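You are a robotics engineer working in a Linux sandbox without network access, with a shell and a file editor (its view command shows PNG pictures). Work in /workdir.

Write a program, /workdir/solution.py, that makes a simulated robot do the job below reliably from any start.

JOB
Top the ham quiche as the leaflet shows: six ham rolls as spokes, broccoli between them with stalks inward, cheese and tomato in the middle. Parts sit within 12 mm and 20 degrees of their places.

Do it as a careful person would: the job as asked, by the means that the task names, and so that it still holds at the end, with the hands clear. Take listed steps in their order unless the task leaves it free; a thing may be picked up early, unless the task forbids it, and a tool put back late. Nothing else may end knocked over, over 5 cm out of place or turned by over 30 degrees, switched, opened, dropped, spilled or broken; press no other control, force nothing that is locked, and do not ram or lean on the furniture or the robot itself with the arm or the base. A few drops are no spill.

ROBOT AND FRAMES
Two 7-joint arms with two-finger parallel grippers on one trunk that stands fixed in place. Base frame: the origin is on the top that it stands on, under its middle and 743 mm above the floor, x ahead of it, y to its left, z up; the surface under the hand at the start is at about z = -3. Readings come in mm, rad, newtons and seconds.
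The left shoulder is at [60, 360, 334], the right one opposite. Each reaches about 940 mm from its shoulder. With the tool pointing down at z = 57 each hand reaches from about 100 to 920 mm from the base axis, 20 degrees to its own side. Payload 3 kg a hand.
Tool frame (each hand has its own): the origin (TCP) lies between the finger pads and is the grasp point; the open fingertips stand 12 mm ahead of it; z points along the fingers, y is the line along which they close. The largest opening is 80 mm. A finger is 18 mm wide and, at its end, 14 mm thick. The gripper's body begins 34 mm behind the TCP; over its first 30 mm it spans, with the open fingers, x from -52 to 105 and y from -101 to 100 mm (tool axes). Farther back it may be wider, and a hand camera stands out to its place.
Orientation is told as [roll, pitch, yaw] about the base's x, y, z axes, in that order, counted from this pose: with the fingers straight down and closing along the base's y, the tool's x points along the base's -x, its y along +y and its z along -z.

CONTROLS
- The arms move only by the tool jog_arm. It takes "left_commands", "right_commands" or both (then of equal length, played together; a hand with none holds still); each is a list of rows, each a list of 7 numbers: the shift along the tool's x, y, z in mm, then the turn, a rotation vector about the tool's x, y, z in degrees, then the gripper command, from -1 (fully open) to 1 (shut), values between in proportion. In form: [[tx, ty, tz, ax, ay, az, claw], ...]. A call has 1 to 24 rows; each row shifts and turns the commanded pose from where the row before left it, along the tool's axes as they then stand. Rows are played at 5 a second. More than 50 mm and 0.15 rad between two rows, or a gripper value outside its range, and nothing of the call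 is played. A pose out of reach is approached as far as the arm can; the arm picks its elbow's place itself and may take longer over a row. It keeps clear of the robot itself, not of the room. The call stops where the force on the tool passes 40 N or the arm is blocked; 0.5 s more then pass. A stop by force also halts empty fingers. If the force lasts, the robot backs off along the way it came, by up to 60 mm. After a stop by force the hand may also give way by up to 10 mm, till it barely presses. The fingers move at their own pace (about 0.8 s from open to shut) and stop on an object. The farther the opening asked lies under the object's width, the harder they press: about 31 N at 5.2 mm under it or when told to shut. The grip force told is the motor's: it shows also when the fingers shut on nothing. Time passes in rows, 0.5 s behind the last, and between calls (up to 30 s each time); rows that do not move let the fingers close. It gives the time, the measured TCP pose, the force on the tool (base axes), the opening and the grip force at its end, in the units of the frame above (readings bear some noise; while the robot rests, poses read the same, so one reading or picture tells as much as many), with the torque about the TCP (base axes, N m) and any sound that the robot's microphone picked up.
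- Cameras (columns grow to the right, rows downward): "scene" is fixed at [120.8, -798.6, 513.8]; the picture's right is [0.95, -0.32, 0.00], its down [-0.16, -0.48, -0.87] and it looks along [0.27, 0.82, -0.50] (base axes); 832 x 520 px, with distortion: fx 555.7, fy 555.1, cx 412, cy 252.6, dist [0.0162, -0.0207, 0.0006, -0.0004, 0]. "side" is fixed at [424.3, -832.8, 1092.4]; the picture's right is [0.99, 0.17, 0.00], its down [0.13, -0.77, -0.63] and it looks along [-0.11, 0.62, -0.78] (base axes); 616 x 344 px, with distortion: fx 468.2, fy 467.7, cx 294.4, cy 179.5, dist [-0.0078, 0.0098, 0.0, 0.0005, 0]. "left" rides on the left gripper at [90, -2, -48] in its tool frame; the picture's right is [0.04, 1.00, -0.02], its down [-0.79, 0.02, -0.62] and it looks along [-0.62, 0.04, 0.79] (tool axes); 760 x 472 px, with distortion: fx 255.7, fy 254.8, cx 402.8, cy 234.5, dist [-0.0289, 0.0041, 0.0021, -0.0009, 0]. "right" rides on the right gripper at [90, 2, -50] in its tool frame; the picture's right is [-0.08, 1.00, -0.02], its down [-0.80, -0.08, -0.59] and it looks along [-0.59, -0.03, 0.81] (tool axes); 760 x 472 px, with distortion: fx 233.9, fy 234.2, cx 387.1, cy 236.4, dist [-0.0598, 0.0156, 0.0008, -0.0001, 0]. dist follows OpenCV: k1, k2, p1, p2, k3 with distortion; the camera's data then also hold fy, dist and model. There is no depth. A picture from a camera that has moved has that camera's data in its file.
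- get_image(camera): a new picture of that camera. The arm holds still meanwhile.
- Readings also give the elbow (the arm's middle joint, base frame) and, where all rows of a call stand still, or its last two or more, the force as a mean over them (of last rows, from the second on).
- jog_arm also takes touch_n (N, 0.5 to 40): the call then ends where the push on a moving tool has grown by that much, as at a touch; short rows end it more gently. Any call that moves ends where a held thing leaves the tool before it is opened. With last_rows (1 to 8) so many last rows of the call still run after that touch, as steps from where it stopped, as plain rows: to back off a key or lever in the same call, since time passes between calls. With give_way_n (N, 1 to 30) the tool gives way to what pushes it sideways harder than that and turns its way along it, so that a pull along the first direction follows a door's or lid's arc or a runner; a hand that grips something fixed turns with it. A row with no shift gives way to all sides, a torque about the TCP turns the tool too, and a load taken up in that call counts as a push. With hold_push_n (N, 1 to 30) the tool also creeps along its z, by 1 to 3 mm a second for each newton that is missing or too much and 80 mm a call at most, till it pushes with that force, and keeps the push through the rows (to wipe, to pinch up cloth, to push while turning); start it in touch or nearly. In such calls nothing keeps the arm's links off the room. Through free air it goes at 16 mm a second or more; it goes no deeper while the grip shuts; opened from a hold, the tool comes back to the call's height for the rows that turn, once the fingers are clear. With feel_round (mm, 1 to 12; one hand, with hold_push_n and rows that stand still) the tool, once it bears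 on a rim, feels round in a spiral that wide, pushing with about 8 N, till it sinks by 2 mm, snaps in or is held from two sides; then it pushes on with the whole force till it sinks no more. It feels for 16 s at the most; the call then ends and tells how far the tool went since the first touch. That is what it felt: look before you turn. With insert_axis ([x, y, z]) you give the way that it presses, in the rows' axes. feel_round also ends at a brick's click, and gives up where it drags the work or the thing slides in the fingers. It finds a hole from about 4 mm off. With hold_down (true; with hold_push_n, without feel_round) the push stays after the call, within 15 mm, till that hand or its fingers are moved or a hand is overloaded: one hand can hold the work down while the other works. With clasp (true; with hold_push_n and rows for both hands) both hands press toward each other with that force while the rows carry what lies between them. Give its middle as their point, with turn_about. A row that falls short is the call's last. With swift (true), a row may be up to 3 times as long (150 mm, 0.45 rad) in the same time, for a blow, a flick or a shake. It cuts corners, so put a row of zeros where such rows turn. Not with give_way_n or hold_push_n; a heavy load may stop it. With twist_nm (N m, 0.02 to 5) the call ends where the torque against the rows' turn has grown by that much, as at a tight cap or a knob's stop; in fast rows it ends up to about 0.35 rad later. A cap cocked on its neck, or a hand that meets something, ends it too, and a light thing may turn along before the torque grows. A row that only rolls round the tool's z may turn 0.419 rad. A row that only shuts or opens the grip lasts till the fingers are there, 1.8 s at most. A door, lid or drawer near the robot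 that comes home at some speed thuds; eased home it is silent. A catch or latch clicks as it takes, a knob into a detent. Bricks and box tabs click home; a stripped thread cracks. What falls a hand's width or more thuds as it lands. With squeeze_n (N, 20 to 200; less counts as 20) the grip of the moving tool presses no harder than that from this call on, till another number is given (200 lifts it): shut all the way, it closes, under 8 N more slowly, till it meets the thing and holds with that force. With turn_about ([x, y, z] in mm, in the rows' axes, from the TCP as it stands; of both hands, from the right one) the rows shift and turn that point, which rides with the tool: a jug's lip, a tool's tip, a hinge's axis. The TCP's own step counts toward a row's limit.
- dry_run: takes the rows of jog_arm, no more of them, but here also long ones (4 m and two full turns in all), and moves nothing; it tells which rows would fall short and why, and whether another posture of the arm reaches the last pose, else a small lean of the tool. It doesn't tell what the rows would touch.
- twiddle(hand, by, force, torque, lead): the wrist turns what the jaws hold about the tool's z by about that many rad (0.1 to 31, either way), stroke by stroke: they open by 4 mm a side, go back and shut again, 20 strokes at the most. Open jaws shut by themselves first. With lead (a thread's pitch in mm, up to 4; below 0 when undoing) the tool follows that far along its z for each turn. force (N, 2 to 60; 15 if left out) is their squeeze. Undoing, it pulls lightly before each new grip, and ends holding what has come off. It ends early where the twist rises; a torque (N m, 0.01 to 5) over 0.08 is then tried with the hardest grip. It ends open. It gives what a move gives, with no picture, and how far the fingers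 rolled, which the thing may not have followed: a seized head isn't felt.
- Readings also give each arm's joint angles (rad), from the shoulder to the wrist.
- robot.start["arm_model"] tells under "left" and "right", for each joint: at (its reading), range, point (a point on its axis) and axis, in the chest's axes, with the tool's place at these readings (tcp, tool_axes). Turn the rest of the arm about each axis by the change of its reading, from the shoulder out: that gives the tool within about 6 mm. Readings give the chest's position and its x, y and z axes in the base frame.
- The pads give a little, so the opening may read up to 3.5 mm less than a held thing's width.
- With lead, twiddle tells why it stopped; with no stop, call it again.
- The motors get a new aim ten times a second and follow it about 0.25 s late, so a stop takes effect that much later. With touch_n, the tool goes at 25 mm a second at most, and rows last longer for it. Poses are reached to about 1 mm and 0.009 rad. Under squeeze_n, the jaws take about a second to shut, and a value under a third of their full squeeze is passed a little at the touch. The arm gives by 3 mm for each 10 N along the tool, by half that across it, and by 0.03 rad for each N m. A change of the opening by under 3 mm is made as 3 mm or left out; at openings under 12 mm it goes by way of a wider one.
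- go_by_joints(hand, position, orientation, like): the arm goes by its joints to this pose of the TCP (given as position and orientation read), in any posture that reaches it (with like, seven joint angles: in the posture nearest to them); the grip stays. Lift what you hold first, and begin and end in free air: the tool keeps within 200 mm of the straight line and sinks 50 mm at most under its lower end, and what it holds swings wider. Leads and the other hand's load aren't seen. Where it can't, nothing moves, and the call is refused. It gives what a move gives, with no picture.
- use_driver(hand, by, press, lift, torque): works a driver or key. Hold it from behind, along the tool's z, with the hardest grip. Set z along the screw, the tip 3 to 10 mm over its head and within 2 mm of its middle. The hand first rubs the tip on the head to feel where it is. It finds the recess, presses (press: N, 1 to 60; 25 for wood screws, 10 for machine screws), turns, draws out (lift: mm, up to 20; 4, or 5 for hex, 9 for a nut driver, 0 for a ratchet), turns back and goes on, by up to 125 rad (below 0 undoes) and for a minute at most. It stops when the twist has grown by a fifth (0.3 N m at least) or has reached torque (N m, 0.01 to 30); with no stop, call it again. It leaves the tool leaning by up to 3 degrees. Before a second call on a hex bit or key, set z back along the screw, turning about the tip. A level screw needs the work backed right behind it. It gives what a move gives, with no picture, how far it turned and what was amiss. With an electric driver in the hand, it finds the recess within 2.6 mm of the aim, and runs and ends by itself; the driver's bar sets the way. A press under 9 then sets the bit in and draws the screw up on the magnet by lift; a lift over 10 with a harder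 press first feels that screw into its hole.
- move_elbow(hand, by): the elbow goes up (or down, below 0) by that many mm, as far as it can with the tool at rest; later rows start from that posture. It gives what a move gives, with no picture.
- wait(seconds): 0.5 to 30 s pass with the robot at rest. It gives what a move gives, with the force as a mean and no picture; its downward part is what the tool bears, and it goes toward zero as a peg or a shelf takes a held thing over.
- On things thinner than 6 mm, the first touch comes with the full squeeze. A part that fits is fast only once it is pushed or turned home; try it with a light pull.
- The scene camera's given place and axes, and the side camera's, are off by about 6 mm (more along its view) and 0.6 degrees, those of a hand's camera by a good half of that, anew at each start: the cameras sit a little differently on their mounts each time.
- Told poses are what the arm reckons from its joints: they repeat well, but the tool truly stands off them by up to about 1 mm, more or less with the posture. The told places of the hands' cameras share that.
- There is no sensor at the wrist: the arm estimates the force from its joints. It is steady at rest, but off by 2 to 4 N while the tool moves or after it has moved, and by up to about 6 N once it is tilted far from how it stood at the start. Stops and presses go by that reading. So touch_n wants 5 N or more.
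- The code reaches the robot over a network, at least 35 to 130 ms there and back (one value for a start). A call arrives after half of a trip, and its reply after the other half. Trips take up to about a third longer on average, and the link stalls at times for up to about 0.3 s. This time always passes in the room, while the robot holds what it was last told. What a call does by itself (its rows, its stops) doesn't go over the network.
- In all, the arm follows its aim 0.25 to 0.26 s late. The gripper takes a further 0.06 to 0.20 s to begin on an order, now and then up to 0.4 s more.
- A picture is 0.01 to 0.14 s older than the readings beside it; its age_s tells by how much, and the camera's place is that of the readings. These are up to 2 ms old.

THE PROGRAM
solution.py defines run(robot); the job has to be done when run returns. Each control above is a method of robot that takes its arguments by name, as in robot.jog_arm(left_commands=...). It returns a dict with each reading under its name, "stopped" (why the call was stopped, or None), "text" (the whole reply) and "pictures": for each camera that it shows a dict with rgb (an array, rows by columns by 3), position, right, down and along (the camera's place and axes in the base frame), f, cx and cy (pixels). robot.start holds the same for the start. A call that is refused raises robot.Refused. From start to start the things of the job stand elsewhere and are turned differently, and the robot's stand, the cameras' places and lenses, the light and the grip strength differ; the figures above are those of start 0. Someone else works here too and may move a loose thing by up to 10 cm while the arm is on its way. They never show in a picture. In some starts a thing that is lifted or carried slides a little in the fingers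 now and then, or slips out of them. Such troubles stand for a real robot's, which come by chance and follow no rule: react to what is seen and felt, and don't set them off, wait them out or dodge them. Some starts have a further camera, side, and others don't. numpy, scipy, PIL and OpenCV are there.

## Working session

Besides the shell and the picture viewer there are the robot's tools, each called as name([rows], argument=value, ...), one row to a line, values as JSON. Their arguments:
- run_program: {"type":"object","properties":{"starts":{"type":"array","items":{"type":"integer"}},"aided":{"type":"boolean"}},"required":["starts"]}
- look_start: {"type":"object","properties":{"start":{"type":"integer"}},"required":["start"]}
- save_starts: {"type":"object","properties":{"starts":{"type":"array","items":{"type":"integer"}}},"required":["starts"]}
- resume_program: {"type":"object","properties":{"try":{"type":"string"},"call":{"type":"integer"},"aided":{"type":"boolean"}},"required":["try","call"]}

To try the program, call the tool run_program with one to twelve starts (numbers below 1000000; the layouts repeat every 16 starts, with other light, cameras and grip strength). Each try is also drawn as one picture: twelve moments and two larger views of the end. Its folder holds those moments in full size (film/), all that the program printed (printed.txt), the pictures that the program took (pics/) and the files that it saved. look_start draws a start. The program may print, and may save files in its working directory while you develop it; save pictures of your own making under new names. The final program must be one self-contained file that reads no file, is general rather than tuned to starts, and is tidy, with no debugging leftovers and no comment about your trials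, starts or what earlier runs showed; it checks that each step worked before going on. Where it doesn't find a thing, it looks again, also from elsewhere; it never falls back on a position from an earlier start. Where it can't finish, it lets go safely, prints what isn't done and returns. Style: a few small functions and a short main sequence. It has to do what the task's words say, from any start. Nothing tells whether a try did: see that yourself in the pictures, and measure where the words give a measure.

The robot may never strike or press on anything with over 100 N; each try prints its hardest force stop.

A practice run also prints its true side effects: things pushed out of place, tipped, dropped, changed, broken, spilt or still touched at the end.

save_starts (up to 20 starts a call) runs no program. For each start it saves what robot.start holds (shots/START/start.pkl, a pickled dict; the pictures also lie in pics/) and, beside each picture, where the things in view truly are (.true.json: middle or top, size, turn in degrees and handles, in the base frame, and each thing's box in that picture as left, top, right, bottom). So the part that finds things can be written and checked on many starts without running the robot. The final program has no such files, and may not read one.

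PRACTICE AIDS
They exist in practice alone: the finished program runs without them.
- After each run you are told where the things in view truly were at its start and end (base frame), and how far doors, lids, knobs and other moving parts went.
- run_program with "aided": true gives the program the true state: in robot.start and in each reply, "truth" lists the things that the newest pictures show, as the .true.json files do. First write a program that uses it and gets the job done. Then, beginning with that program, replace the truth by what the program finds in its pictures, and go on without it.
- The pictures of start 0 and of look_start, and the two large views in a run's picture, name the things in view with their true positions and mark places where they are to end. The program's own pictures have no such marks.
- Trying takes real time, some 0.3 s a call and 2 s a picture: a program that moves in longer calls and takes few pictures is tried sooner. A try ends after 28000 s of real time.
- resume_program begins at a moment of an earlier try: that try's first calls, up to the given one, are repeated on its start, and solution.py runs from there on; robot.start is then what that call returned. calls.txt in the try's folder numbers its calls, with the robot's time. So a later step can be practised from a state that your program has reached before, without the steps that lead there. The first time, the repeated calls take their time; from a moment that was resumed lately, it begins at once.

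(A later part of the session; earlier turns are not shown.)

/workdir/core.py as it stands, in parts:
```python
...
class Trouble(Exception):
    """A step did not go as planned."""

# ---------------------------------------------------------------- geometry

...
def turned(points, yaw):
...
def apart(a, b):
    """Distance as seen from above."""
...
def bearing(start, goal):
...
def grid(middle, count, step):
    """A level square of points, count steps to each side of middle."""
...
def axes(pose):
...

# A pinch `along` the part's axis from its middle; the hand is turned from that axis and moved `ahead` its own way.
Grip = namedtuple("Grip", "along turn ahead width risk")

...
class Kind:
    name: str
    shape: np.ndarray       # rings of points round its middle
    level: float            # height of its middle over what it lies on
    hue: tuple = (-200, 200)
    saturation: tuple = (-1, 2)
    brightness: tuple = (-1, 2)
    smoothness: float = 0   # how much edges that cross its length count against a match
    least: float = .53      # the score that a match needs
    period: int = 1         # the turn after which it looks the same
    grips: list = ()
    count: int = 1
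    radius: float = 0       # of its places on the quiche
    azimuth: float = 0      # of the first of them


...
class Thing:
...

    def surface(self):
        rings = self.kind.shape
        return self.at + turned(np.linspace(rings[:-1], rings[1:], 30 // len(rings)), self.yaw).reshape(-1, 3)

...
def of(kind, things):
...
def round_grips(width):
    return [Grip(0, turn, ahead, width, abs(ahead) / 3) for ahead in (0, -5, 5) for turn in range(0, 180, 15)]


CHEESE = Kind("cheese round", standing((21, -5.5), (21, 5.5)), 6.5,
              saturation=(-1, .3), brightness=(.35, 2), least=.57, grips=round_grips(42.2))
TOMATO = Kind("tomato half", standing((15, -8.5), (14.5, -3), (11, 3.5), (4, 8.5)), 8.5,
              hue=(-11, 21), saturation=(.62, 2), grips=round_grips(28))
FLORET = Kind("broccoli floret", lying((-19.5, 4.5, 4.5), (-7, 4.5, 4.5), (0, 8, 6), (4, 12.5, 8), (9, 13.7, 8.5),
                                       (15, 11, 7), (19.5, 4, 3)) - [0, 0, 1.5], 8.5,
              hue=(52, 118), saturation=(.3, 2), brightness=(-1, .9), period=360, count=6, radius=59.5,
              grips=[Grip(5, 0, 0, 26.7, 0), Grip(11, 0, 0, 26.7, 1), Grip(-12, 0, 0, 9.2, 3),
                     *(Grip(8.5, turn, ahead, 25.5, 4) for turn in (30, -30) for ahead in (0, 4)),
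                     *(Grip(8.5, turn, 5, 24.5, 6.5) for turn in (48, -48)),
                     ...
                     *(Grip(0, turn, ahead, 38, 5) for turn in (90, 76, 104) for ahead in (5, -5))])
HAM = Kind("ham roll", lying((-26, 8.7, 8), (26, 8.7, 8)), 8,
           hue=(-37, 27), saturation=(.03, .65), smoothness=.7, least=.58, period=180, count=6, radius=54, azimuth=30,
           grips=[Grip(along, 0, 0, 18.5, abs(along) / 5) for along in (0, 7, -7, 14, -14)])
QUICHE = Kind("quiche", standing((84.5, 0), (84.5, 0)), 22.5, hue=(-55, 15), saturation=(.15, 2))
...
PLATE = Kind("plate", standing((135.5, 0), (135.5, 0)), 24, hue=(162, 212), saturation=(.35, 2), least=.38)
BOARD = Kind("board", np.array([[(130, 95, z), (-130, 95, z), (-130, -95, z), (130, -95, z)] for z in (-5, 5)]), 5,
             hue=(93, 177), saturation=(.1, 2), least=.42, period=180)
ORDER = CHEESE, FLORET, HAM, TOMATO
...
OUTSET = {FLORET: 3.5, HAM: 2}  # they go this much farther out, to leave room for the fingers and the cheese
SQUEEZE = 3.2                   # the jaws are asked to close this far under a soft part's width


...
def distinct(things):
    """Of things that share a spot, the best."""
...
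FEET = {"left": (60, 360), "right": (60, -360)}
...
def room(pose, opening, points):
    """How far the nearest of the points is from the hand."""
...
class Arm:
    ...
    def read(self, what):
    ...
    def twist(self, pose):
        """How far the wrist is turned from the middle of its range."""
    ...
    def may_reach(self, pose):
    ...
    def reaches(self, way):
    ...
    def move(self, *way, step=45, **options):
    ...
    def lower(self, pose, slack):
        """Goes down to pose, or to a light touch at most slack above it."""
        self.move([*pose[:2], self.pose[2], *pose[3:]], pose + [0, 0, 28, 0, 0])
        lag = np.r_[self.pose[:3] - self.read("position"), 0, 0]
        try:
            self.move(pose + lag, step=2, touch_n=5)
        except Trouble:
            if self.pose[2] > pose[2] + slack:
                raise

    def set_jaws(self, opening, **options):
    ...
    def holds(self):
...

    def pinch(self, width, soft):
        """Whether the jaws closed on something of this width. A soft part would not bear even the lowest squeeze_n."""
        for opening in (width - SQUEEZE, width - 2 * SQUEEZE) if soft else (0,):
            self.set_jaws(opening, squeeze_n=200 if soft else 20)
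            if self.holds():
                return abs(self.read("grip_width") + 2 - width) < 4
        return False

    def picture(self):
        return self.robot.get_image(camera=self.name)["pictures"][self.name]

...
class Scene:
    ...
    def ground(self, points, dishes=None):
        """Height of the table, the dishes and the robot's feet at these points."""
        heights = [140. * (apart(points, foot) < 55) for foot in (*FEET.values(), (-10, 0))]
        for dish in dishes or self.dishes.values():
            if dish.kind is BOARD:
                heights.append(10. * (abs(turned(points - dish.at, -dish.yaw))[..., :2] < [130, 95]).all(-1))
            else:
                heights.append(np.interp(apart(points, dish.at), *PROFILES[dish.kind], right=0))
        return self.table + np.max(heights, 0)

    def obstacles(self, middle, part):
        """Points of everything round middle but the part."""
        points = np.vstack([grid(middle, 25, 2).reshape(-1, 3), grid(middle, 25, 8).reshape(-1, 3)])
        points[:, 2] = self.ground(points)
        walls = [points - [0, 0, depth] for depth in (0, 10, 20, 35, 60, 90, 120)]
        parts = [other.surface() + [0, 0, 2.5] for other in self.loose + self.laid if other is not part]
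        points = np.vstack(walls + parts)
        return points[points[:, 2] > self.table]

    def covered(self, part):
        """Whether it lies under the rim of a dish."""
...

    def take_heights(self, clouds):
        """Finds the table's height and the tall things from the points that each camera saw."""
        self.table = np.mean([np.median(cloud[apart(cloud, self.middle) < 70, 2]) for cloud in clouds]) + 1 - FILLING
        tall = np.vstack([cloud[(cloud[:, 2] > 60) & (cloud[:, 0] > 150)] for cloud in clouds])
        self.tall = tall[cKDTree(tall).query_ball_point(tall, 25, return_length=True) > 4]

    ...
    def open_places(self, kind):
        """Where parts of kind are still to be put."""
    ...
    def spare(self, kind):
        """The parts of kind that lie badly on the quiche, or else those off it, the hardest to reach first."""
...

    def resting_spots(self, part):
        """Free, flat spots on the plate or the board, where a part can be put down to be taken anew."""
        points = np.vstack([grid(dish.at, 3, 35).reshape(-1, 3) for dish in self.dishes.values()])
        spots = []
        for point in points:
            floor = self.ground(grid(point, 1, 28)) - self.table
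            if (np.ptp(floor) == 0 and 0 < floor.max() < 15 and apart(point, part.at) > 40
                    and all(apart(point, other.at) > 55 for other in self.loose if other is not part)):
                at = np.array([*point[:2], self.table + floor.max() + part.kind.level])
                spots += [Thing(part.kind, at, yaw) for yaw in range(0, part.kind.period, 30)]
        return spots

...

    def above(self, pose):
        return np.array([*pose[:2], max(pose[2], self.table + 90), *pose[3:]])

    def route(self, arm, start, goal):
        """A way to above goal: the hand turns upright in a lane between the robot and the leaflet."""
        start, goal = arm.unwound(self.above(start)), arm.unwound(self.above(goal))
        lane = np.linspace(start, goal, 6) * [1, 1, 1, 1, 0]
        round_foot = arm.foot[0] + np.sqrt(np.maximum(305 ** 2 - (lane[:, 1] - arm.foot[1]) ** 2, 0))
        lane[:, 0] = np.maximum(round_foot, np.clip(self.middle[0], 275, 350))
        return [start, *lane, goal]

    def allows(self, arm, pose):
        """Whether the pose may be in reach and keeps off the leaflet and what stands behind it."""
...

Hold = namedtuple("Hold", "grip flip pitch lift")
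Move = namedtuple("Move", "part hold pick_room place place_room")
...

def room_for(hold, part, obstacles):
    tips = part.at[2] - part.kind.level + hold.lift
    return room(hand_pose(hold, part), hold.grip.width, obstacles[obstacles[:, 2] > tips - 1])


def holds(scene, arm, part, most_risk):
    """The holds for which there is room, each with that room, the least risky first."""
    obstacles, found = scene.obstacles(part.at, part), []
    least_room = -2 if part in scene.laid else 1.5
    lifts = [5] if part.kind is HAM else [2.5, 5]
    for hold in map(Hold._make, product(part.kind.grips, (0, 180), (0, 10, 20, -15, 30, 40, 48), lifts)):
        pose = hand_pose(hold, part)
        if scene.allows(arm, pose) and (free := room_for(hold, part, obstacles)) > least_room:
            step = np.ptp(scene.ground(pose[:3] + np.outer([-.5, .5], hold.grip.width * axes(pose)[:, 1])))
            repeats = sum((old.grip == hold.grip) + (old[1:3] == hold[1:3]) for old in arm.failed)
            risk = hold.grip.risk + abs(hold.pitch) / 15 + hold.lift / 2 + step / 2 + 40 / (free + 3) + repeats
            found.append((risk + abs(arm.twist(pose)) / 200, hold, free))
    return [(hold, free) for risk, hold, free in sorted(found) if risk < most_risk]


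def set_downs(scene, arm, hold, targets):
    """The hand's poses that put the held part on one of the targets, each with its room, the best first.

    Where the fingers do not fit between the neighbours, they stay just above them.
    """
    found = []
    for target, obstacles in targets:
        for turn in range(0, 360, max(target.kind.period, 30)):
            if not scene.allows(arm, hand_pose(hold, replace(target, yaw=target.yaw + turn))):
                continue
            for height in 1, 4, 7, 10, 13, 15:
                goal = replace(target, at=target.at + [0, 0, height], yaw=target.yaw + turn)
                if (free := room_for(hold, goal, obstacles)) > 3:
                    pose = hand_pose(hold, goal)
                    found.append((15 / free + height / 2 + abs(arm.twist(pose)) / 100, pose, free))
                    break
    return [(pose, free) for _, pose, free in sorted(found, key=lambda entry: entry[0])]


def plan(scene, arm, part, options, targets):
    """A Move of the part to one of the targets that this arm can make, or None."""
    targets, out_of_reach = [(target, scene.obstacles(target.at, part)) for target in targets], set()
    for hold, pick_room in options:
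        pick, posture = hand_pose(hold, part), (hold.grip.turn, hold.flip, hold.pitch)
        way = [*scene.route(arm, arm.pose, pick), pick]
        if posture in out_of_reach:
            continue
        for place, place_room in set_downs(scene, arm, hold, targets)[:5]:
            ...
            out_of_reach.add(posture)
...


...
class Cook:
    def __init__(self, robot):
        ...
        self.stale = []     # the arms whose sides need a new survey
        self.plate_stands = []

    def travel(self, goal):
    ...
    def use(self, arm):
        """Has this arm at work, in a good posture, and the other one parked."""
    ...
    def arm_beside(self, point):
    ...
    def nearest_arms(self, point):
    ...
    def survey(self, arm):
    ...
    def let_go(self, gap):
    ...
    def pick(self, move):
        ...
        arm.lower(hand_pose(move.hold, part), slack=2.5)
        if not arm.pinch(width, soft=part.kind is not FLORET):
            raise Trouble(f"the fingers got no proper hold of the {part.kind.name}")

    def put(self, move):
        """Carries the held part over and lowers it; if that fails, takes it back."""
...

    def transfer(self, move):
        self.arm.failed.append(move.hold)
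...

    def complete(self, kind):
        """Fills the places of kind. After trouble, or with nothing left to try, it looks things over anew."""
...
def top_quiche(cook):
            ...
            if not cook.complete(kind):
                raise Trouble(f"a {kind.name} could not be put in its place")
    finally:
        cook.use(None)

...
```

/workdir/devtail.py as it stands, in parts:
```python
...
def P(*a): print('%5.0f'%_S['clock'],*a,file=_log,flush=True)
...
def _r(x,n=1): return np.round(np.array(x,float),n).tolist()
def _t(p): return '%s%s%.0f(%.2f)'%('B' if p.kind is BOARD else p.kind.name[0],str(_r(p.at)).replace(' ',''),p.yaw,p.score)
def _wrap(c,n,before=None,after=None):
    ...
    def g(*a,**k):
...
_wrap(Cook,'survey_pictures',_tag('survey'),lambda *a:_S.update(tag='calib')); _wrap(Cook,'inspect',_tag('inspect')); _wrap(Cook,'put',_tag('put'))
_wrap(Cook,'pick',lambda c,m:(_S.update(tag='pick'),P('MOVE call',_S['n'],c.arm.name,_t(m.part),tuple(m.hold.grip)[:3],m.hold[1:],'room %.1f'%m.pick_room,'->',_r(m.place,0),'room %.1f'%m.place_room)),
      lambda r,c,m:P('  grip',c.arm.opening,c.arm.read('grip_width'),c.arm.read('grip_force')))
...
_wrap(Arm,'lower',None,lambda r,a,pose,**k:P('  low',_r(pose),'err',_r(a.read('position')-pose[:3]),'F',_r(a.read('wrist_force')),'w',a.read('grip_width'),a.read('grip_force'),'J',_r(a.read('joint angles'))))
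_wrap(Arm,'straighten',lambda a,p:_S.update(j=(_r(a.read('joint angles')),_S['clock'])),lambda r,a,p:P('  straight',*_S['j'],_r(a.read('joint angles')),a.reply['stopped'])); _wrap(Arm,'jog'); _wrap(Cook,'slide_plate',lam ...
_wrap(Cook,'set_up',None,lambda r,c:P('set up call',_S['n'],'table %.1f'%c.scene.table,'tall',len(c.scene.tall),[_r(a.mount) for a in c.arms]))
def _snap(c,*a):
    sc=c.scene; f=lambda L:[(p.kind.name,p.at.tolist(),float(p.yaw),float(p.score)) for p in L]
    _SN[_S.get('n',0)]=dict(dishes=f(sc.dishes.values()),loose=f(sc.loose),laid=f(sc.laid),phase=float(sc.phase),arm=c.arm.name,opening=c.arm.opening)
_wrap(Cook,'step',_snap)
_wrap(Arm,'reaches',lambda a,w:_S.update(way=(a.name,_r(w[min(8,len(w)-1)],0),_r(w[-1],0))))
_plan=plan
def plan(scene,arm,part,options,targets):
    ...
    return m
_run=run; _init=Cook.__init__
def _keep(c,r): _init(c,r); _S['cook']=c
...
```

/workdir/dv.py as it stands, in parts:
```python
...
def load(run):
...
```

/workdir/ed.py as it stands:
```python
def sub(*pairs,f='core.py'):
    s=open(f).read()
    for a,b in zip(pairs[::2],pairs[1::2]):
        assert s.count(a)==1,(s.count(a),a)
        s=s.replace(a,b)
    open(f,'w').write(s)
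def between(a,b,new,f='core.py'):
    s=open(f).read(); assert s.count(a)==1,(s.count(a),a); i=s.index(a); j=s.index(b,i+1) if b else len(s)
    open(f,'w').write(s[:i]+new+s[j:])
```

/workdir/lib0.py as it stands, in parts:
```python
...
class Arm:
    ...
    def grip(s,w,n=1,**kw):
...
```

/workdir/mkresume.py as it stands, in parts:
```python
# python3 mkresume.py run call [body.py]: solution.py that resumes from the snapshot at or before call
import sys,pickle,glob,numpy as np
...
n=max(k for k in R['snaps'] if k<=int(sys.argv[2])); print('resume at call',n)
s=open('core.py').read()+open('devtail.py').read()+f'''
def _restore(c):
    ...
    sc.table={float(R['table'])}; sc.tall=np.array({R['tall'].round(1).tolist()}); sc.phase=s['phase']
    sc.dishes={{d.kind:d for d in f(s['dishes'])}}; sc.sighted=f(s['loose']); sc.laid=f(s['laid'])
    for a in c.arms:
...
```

```bash
cd /workdir
cat > e1.py <<'EOF'
from ed import *
sub('''# A pinch `along` the part's axis from its middle; the hand is turned from that axis and moved `ahead` its own way.
Grip = namedtuple("Grip", "along turn ahead width risk")''',
'''# A pinch `along` the part's axis from its middle, with the hand turned from that axis.
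Grip = namedtuple("Grip", "along turn width risk")''',
'''    grips: list = ()
''','''    grips: list = ()
    squeeze: float = 0      # the jaws are asked to close this far under its width; 0 if it bears their shutting
''',
'''    return [Grip(0, turn, ahead, width, abs(ahead) / 3) for ahead in (0, -5, 5) for turn in range(0, 180, 15)]''',
'''    return [Grip(0, turn, width, 0) for turn in range(0, 180, 15)]''',
'least=.57, grips=round_grips(42.2))','least=.57, grips=round_grips(42.2), squeeze=3.2)',
'grips=round_grips(28))','grips=round_grips(29), squeeze=5)',
'''grips=[Grip(along, 0, 0, 18.5, abs(along) / 5) for along in (0, 7, -7, 14, -14)])''',
'''grips=[Grip(along, 0, 18.5, abs(along) / 5) for along in (0, 10, -10)], squeeze=3.2)''',
'''SQUEEZE = 3.2                   # the jaws are asked to close this far under a soft part's width
''','''DISH = {CHEESE: BOARD, FLORET: PLATE, HAM: BOARD, TOMATO: BOARD}
''')
between('              grips=[Grip(5, 0, 0, 26.7, 0)','HAM = Kind','''              grips=[Grip(5.5, 0, 26.7, 0), Grip(5.5, 10, 26.7, 2), Grip(5.5, -10, 26.7, 2), Grip(0, 90, 38.5, 3),
                     Grip(8, 30, 25.5, 10), Grip(8, -30, 25.5, 10), Grip(-12, 0, 9.2, 12)])
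''')
between('    def pinch(self','    def picture(self','''    def pinch(self, width, squeeze):
        """Whether the jaws closed on something of this width. A soft part would not bear even the lowest squeeze_n."""
        self.set_jaws(width - squeeze if squeeze else 0, squeeze_n=200 if squeeze else 20)
        return self.holds() and abs(self.read("grip_width") + 2 - width) < 4

''')
sub('step=2, touch_n=5','step=2, touch_n=7',
'''        heights = [140. * (apart(points, foot) < 55) for foot in (*FEET.values(), (-10, 0))]''',
'''        heights = [140. * (apart(points, foot) < 72) for foot in FEET.values()]''',
'arm.pinch(width, soft=part.kind is not FLORET)','arm.pinch(width, part.kind.squeeze)')
between('    def resting_spots(self','    def above(self','''    def resting_spots(self, kind):
        """Free, flat spots on its dish, where a part of kind can be put down to be taken anew."""
        spots = []
        for dish in of(DISH[kind], self.dishes.values()):
            for point in grid(dish.at, 3, 30).reshape(-1, 3):
                floor = self.ground(grid(point, 1, 28))
                if np.ptp(floor) == 0 and floor.max() > self.table and all(apart(point, p.at) > 50 for p in self.loose):
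                    at = np.array([*point[:2], floor.max() + kind.level])
                    spots += [Thing(kind, at, yaw) for yaw in range(0, kind.period, 30)]
        return spots

    def slide_goals(self, dish, kind, stands):
        """Where the dish may go to make way to a part of kind beside it or under its rim, the best first."""
        parts = of(kind, self.loose)
        hidden = kind is FLORET and len(parts + of(kind, self.laid)) < kind.count
        beside = [part.at for part in parts + self.glimpsed * hidden
                  if apart(part.at, dish.at) < (240 if part in parts else 175) and not self.lies_on(part, dish)]
        if not (beside or hidden):
            return []
        avoid, least_gain = (beside[:1], 8) if beside else (stands, 30)
        others = [other for other in self.dishes.values() if other is not dish]
        in_the_way = np.vstack([self.tall, *(part.at for part in self.loose if DISH[part.kind] is not dish.kind)])
        turn, farthest = (15, 135) if dish.kind is PLATE else (90, ASTRAY)
        goals = [dish.at + turned([40, 0, 0], dish.yaw + yaw) for yaw in range(0, 360, turn)]
        goals = [goal for goal in goals if apart(goal, avoid).min() > apart(dish.at, avoid).min() + least_gain
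                 and apart(goal, stands[0]) < farthest and (apart(in_the_way, goal) > 170).all()
                 and self.ground(replace(dish, at=goal).surface(), others).max() == self.table]
        return sorted(goals, key=lambda goal: -apart(goal, avoid).min() - apart(goal, self.middle) / 100)

''')
sub('''    def take_heights(self''','''    def lies_on(self, part, dish):
        return self.table < self.ground(part.at, [dish]) < part.at[2]

    def take_heights(self''',
'''DISH = {CHEESE''','''ASTRAY = 44                     # no dish is left farther than this from where it stood
DISH = {CHEESE''',
'''        lane = np.linspace(start, goal, 6) * [1, 1, 1, 1, 0]
''','''        ends = np.array([start, goal]) * [1, 1, 1, 1, 0]
        between_feet = (ends[:, 0] < arm.foot[0]) & (abs(ends[:, 1]) < abs(arm.foot[1]))
        ends[between_feet, 1] = ends[between_feet, 1].clip(-70, 70)
        lane = np.linspace(*ends, 6)
''')
between('Hold = namedtuple','def room_for','''Hold = namedtuple("Hold", "grip flip pitch lift ahead")     # the fingertips' lift, and their shift across the pinch
Move = namedtuple("Move", "part hold pick_room place place_room")


def hand_pose(hold, part):
    """Where the hand is when it has this hold on the part."""
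    yaw, lean = part.yaw + hold.grip.turn + hold.flip, np.radians(hold.pitch)
    height = hold.lift - part.kind.level + 12.6 * np.cos(lean) + 9 * abs(np.sin(lean))
    return np.array([*(part.spot(hold.grip.along) + turned([hold.ahead, 0, height], yaw)), yaw, hold.pitch])


def bite(hold, part):
    """How far inside the edge of the pads the pinched spot lies."""
    pose = hand_pose(hold, part)
    x, _, z = (part.spot(hold.grip.along) - pose[:3]) @ axes(pose)
    return min(9 - abs(x), 12.5 - z)


''')
sub('''    def surface(self):''','''    def spot(self, along):
        return self.at + turned([along, 0, 0], self.yaw)

    def surface(self):''')
between('def holds(scene','def set_downs','''def holds(scene, arm, part, most_risk):
    """The holds for which there is room, each with that room, the least risky first."""
    obstacles, found = scene.obstacles(part.at, part), []
    least_room = -2 if part in scene.laid else 1.5
    pitches, lifts = (0, 10, 20, -15, 30, 40, 48, 53), [5] if part.kind is HAM else [2.5, 5]
    for hold in map(Hold._make, product(part.kind.grips, (0, 180), pitches, lifts, (0, 3, -3, 6, -6))):
        pose, depth = hand_pose(hold, part), bite(hold, part)
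        if depth > 1.5 and scene.allows(arm, pose) and (free := room_for(hold, part, obstacles)) > least_room:
            step = np.ptp(scene.ground(pose[:3] + np.outer([-.5, .5], hold.grip.width * axes(pose)[:, 1])))
            repeats = sum((old.grip == hold.grip) + (old[1:3] == hold[1:3]) for old in arm.failed)
            awkward = abs(hold.pitch) / 15 + abs(hold.ahead) / 8 + abs(arm.twist(pose)) / 200
            found.append((hold.grip.risk + awkward + 8 / depth + step / 2 + 40 / (free + 3) + repeats, hold, free))
    return [(hold, free) for risk, hold, free in sorted(found) if risk < most_risk]


''')
sub('''found.append((15 / free + height / 2 + abs(arm.twist(pose)) / 100, pose, free))''',
'''awkward = (abs(arm.twist(pose)) + 2 * apart(goal.at, scene.middle)) / 100
                    found.append((15 / free + height / 2 + awkward, pose, free))''')
between('def plan(scene','# ------','''def pushes(scene, arm, dish, goal):
    """The hand's first and last poses that slide a dish to goal: the plate from inside, the board from behind."""
    way = bearing(dish.at, goal)
    out, height = (90, 27) if dish.kind is PLATE else (turned(dish.surface() - dish.at, -way)[:, 0].min() - 11, 17)
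    for pitch, flip in product((0, 15, 30), (0, 180)):
        start, end = (np.array([*(at + turned([out - gap, 0, 0], way))[:2], scene.table + height, way + flip, pitch])
                      for at, gap in ((dish.at, 14), (goal, 0)))
        if scene.allows(arm, start) and scene.allows(arm, end) and room(start, 24, scene.obstacles(start[:3])) > 1.5:
            yield start, end


''')
sub('def obstacles(self, middle, part):','def obstacles(self, middle, part=None):',
'''        self.plate_stands = []
''','''        self.stands = {PLATE: [], BOARD: []}    # where they stood before each push
''')
between('    def transfer(self','    def complete(self','''    def plan(self, arm, part, targets, most_risk):
        """A Move of the part to one of the targets that this arm, put to work, can make; or None."""
        scene, out_of_reach = self.scene, set()
        options = holds(scene, arm, part, most_risk)
        targets = [(target, scene.obstacles(target.at, part)) for target in targets if options]
        for hold, pick_room in options:
            pick, posture = hand_pose(hold, part), (hold.grip.turn, hold.flip, hold.pitch, hold.ahead > 0)
            if posture not in out_of_reach and (ends := set_downs(scene, arm, hold, targets)[:5]):
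                self.use(arm)
                way = [*scene.route(arm, arm.pose, pick), pick]
                for place, place_room in ends if arm.reaches(way) else ():
                    if arm.reaches([*way, *scene.route(arm, pick, place), place]):
                        return Move(part, hold, pick_room, place, place_room)
                out_of_reach.add(posture)
        return None

    def transfer(self, kind, targets, most_risk):
        """Moves a spare part of kind to one of the targets. False if no arm can."""
        parts = [part for part in self.scene.spare(kind) if not self.scene.covered(part)]
        moves = (self.plan(arm, part, targets, most_risk) for part in parts for arm in self.nearest_arms(part.at))
        if not (move := next(filter(None, moves), None)):
            return False
        self.arm.failed.append(move.hold)
        self.stale = [self.arm_beside(move.part.at)]
        try:
            self.pick(move)
            self.scene.sighted = [part for part in self.scene.sighted if part is not move.part]
            self.put(move)
        finally:
            self.let_go(np.clip(move.place_room, 4, 10))
        self.arm.failed = []
        self.stale = [self.arm_beside(move.place)] if apart(move.place, self.scene.middle) > 100 else []
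        return True

    def slide(self, dish, goals):
        """Pushes the dish to the first of the goals that an arm can get it to. False if there is none."""
        for goal, arm in product(goals, self.nearest_arms(dish.at)):
            for start, end in pushes(self.scene, arm, dish, goal):
                self.use(arm)
                if arm.reaches([*self.scene.route(arm, arm.pose, start), start, end]):
                    self.stale, arm.opening = [self.arm_beside(dish.at)], 24
                    self.travel(start)
                    arm.lower(start, slack=0)
                    arm.move(end, step=4, touch_n=12)
                    arm.move(end + .1 * (start - end))
                    return True
        return False

    def make_way(self, kind):
        """Slides a dish away from a part that it hides or keeps the hand from."""
        if not (dish := self.scene.dishes.get(DISH[kind])):
            return False
        self.stands[dish.kind].append(dish.at)
        return self.slide(dish, self.scene.slide_goals(dish, kind, self.stands[dish.kind]))

    def put_dishes_back(self):
        for kind, stands in self.stands.items():
            for tries_left in 3, 2, 1, 0:
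                if not stands or apart(self.scene.dishes[kind].at, stands[0]) < ASTRAY:
                    break
                if not (tries_left and self.slide(self.scene.dishes[kind], stands[:2])):
                    raise Trouble(f"the {kind.name} could not be pushed back")
                self.survey(self.stale.pop())

    def step(self, kind):
        """The least risky step toward filling the places of kind. False if none is left to try."""
        places, spots = self.scene.open_places(kind), self.scene.resting_spots(kind)
        return (any(self.transfer(kind, places, most_risk) for most_risk in (7.5, 10, 14))
                or self.transfer(kind, spots, 14) or self.make_way(kind)
                or self.transfer(kind, places, np.inf) or self.transfer(kind, spots, np.inf))

''')
sub('''                raise Trouble(f"a {kind.name} could not be put in its place")
''','''                raise Trouble(f"a {kind.name} could not be put in its place")
        cook.put_dishes_back()
''')
# dev tail
sub("_wrap(Cook,'slide_plate',lambda *a:P('SLIDE call',_S['n']),lambda r,*a:P('slid',r))","_wrap(Cook,'slide',lambda c,d,g:P('SLIDE call',_S['n'],_t(d),len(g),'goals',_r(g[:1])),lambda r,*a:P('slid',r))",
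"tuple(m.hold.grip)[:3]","tuple(m.hold.grip)[:2]",f='devtail.py')
between('_plan=plan','_run=run','''_plan=Cook.plan
def plan(c,arm,part,targets,risk):
    d=arm.robot.dry; t=_time.process_time(); m=_plan(c,arm,part,targets,risk)
    if (not m and arm.robot.dry>d) or arm.robot.dry-d>4 or (m and risk>8): P('plan',arm.name,_t(part),len(targets),'targets risk',risk,bool(m),arm.robot.dry-d,'dry %.0fs'%(_time.process_time()-t),'' if m else _S['dry'][22:90])
    return m
Cook.plan=plan
''',f='devtail.py')
sub("phase=float(sc.phase),","phase=float(sc.phase),stands={k.name:_r(v) for k,v in c.stands.items()},glimpsed=f(sc.glimpsed),",f='devtail.py')
sub("sc.laid=f(s['laid'])","sc.laid=f(s['laid']); sc.glimpsed=f(s.get('glimpsed',[]))\n    for k,v in s.get('stands',{{}}).items(): c.stands[K[k]]=list(np.array(v))",f='mkresume.py')
EOF
python3 e1.py && python3 -c "import core" && awk 'length>120' core.py; wc -l core.py; python3 - <<'EOF'
import pickle
for r in ('024_start4','024_start5','024_start13','024_start7'):
    R=pickle.load(open(f'runs/{r}/dev.pkl','rb')); print(r,list(R['snaps']))
EOF
```

```text
910 core.py
024_start4 [123, 143, 160, 182, 225, 242, 259, 275, 315, 455]
024_start5 [123, 567]
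024_start13 [121, 140, 160, 177, 194, 214, 233, 284, 343, 432]
024_start7 [123, 143, 163, 183, 206, 230, 251, 296, 363, 384, 401, 418, 469, 485, 501, 523, 577, 653]
```

```bash
cd /workdir && cat > e2.py <<'EOF'
from ed import *
between('    def put_dishes_back(self','    def step(self','''    def put_back(self, kind, stand):
        """Pushes a dish that went astray back to where it stood."""
        for _ in range(4):
            dish = self.scene.dishes[kind]
            if apart(dish.at, stand) < ASTRAY:
                return
            self.slide(dish, stand + turned([[0, 0, 0], [25, 0, 0]], bearing(stand, dish.at)))
            self.survey(self.arm_beside(stand))
        raise Trouble(f"the {kind.name} could not be pushed back")

''')
sub('''        cook.put_dishes_back()
''','''        for kind, stands in cook.stands.items():
            cook.put_back(kind, stands[0])
''','''self.stands = {PLATE: [], BOARD: []}    # where they stood before each push''','''self.stands = {}    # where a dish stood before each push''',
'''        self.stands[dish.kind].append(dish.at)
''','''        self.stands.setdefault(dish.kind, []).append(dish.at)
''')
EOF
python3 e2.py; cat > off.py <<'EOF'
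# offline planner check on step snapshots: python3 off.py run:call ...
import sys,pickle,time,numpy as np
from core import *
import core
K={k.name:k for k in ORDER+(QUICHE,PLATE,BOARD)}
f=lambda L:[Thing(K[n],np.array(a),y,q) for n,a,y,q in L]
class Rb:
    Refused=KeyError
    start={f'{n}_{k}':v for n in FEET for k,v in dict(position=[300,0,150],orientation=[0,0,0]).items()}
def reach(a,way):
    a.n+=1
    for p in way:
        if not a.may_reach(p): return False
        for ft in FEET.values():
            pts=p[:3]+np.array([[108,0,-34],[0,100,-40],[0,-100,-40]])@axes(p).T
            if (apart(pts,ft)<[84,100,100]).any(): return False
    return True
Arm.reaches=reach; Arm.n=0
Cook.use=lambda c,a:setattr(c,'arm',a)
Cook.pick=lambda c,m:print('  MOVE',c.arm.name,m.part.kind.name[0],m.part.at.round(),round(m.part.yaw),m.hold.grip[:2],m.hold[1:],'room %.1f bite %.1f'%(m.pick_room,bite(m.hold,m.part)),m.place.round().astype(int),end=' ')
Cook.put=Cook.let_go=Cook.travel=lambda *a:None
Arm.lower=lambda a,p,**k:print('  SLIDE',a.name,p.round(),end=' '); Arm.move=lambda *a,**k:None
def make(run,n):
    R=pickle.load(open(f'runs/{run}/dev.pkl','rb')); s=R['snaps'][n]
    c=Cook(Rb()); sc=c.scene; sc.table=R['table']; sc.tall=R['tall']; sc.dishes={d.kind:d for d in f(s['dishes'])}; sc.sighted=f(s['loose']); sc.laid=f(s['laid'])
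    c.arm=[a for a in c.arms if a.name==s['arm']][0]
    return c
def go(c):
    kind=next(k for k in ORDER if c.scene.open_places(k)); t=time.time()
    print(c.step(kind),'dry',sum(a.n for a in c.arms),'%.0fs'%(time.time()-t))
if __name__=='__main__':
  for a in sys.argv[1:]:
    run,*ns=a.split(':')
    for n in map(int,ns) if ns else pickle.load(open(f'runs/{run}/dev.pkl','rb'))['snaps']:
        print(run,n,end=''); go(make(run,n))
EOF
python3 off.py 024_start4:275:315 024_start5:123 024_start13:233 024_start7:251:296:523 024_start8 2>&1 | cut -c1-200 | tail -40
```

```text
024_start4 275  SLIDE left [331. 363.  21.  75.  30.] True dry 1 0s
024_start4 315  MOVE right b [190. 360.   3.] 300 (5.5, 10) (180, -15, 2.5, -6) room 5.0 bite 2.7 [247 -22  48 370 -15] True dry 2 1s
024_start5 123  MOVE right c [  10. -243.    8.] 0 (0, 165) (0, 53, 2.5, 3) room 8.4 bite 2.2 [270 150  43 495  53] True dry 3 1s
024_start13 233  MOVE left b [175. 406.   9.] 66 (5.5, 10) (0, 53, 2.5, 3) room 8.3 bite 3.8 [323 280  25 280  53] True dry 2 1s
024_start7 251  SLIDE right [234. 225.  21.  60.   0.] True dry 8 0s
024_start7 296  MOVE right b [ 64. 211.   2.] 265 (5.5, 0) (180, 0, 2.5, 0) room 7.1 bite 5.9 [236 112  14 480   0] True dry 2 2s
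024_start7 523  MOVE right h [ 354. -418.   12.] -1 (0, 0) (0, 0, 5, 0) room 30.0 bite 2.9 [ 347 -471   22   30    0] True dry 2 0s
024_start8 121  MOVE right c [ 339. -516.   15.] 0 (0, 30) (0, 0, 2.5, 0) room 30.0 bite 3.9 [ 340 -103   41   90    0] True dry 2 0s
024_start8 138  MOVE left b [280. 240.  11.] 294 (5.5, 0) (0, 20, 2.5, 0) room 9.8 bite 4.1 [ 306 -164   44  240   20] True dry 2 0s
024_start8 158  MOVE left b [274. 195.  11.] 204 (5.5, 0) (180, 20, 2.5, 0) room 17.2 bite 4.1 [ 409 -104   44  180   20] True dry 2 0s
024_start8 176  SLIDE left [379. 196.  26.   0.   0.] True dry 1 4s
024_start8 217  SLIDE left [368. 158.  26. -30.   0.] True dry 1 4s
024_start8 239  SLIDE left [368. 158.  26. -30.   0.] True dry 1 2s
024_start8 287  SLIDE left [374. 181.  26. -15.   0.] True dry 1 1s
024_start8 330  MOVE right b [300. 290.  11.] -1 (0, 90) (0, 0, 5, -6) room 4.3 bite 3.0 [300 141  21  90   0] True dry 2 2s
024_start8 386  MOVE left b [300. 239.  11.] 1 (5.5, 0) (0, 10, 2.5, 0) room 21.9 bite 4.6 [ 271 -104   43  180   10] True dry 2 0s
024_start8 406  SLIDE right [300. 283.  26.  90.   0.] True dry 1 0s
024_start8 453  MOVE left b [314.  62.   7.] 136 (5.5, 0) (180, 0, 2.5, -3) room 6.9 bite 5.9 [ 412 -105   44  180    0] True dry 2 0s
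024_start8 471  SLIDE right [299. 324.  26.  90.   0.] True dry 1 0s
024_start8 521  SLIDE right [265. 289.  26.  90.   0.] True dry 3 0s
024_start8 564  MOVE right b [151. 252.   7.] 73 (5.5, 10) (0, -15, 2.5, -3) room 7.1 bite 3.5 [ 407 -105   43   10  -15] True dry 2 1s
024_start8 641  MOVE left b [305. 252.  11.] 85 (5.5, 0) (180, 30, 2.5, 0) room 11.3 bite 4.3 [ 409 -104   44  180   30] True dry 2 0s
024_start8 661  MOVE left h [ 315. -306.   17.] 35 (0, 0) (180, 0, 5, 0) room 14.6 bite 2.9 [ 341 -160   56  630    0] True dry 2 0s
024_start8 679  MOVE left h [ 320. -389.   17.] 90 (0, 0) (180, 0, 5, -3) room 13.0 bite 2.9 [392 -75  56 210   0] True dry 2 0s
024_start8 698  MOVE right h [ 371. -414.   17.] 27 (0, 0) (0, 0, 5, 0) room 30.0 bite 2.9 [ 389 -132   56  510    0] True dry 2 0s
024_start8 719  MOVE right h [ 393. -274.   17.] 75 (0, 0) (0, 0, 5, 0) room 14.6 bite 2.9 [340 -48  56  90   0] True dry 2 0s
024_start8 735  MOVE right h [ 423. -334.   17.] 12 (0, 0) (0, 0, 5, 0) room 8.2 bite 2.9 [ 292 -132   56  390    0] True dry 2 0s
024_start8 751  MOVE right h [ 446. -389.   17.] 150 (0, 0) (180, 0, 5, 0) room 30.0 bite 2.9 [292 -76  56 510   0] True dry 2 0s
024_start8 772  MOVE left t [ 240. -370.    7.] 0 (0, 30) (180, 0, 2.5, 0) room 23.7 bite 5.9 [ 341 -105   54  300    0] True dry 2 1s
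```

```bash
cd /workdir && cat > e3.py <<'EOF'
from ed import *
sub('''        return spots
''','''        return [spot for spot in spots if apart(spot.at, list(FEET.values())).max() < 760] or spots
''',
'''"""Free, flat spots on its dish, where a part of kind can be put down to be taken anew."""''',
'''"""Free, flat spots on its dish where a part of kind can be taken anew, by either arm if that is possible."""''',
'''in parts + self.glimpsed * hidden
''','''in distinct(parts + self.glimpsed * hidden)
''',
'-apart(goal, avoid).min() - apart(goal, self.middle) / 100)','-apart(goal, beside[:2] or stands).min() - apart(goal, self.middle) / 100)',
'''    pitches, lifts = (0, 10, 20, -15, 30, 40, 48, 53), [5] if part.kind is HAM else [2.5, 5]
    for hold in map(Hold._make, product(part.kind.grips, (0, 180), pitches, lifts, (0, 3, -3, 6, -6))):''',
'''    overhang = part.at[2] - part.kind.level - scene.ground(part.surface()).min()
    lifts = [5] if part.kind is HAM else np.arange(5, 2 - np.clip(overhang, 0, 8), -2.5)
    for hold in map(Hold._make, product(part.kind.grips, (0, 180), PITCHES, lifts, (0, 3, -3, 6, -6))):''',
'''Move = namedtuple("Move", "part hold pick_room place place_room")
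''','''Move = namedtuple("Move", "part hold pick_room place place_room")
PITCHES = 0, 10, 20, -15, 30, 40, 48, 53
''')
EOF
python3 e3.py; awk 'length>120' core.py; python3 off.py 024_start5:123 024_start7:523 2>&1 | cut -c1-200 | tail; cat core.py devtail.py > solution.py
```

```text
024_start5 123  MOVE right c [  10. -243.    8.] 0 (0, 165) (0, 53, np.float64(0.0), 3) room 6.9 bite 4.2 [270 150  43 495  53] True dry 2 1s
024_start7 523  MOVE right h [ 354. -418.   12.] -1 (0, 0) (0, 10, 5, -3) room 30.0 bite 2.2 [ 345 -319   24  330   10] True dry 2 0s
```

```bash
cd /workdir && python3 - <<'EOF'
from ed import *
sub("m.hold[1:],","tuple(_r(m.hold[1:])),",f='devtail.py')
EOF
cat core.py devtail.py > solution.py
```

```text
(no output)
```

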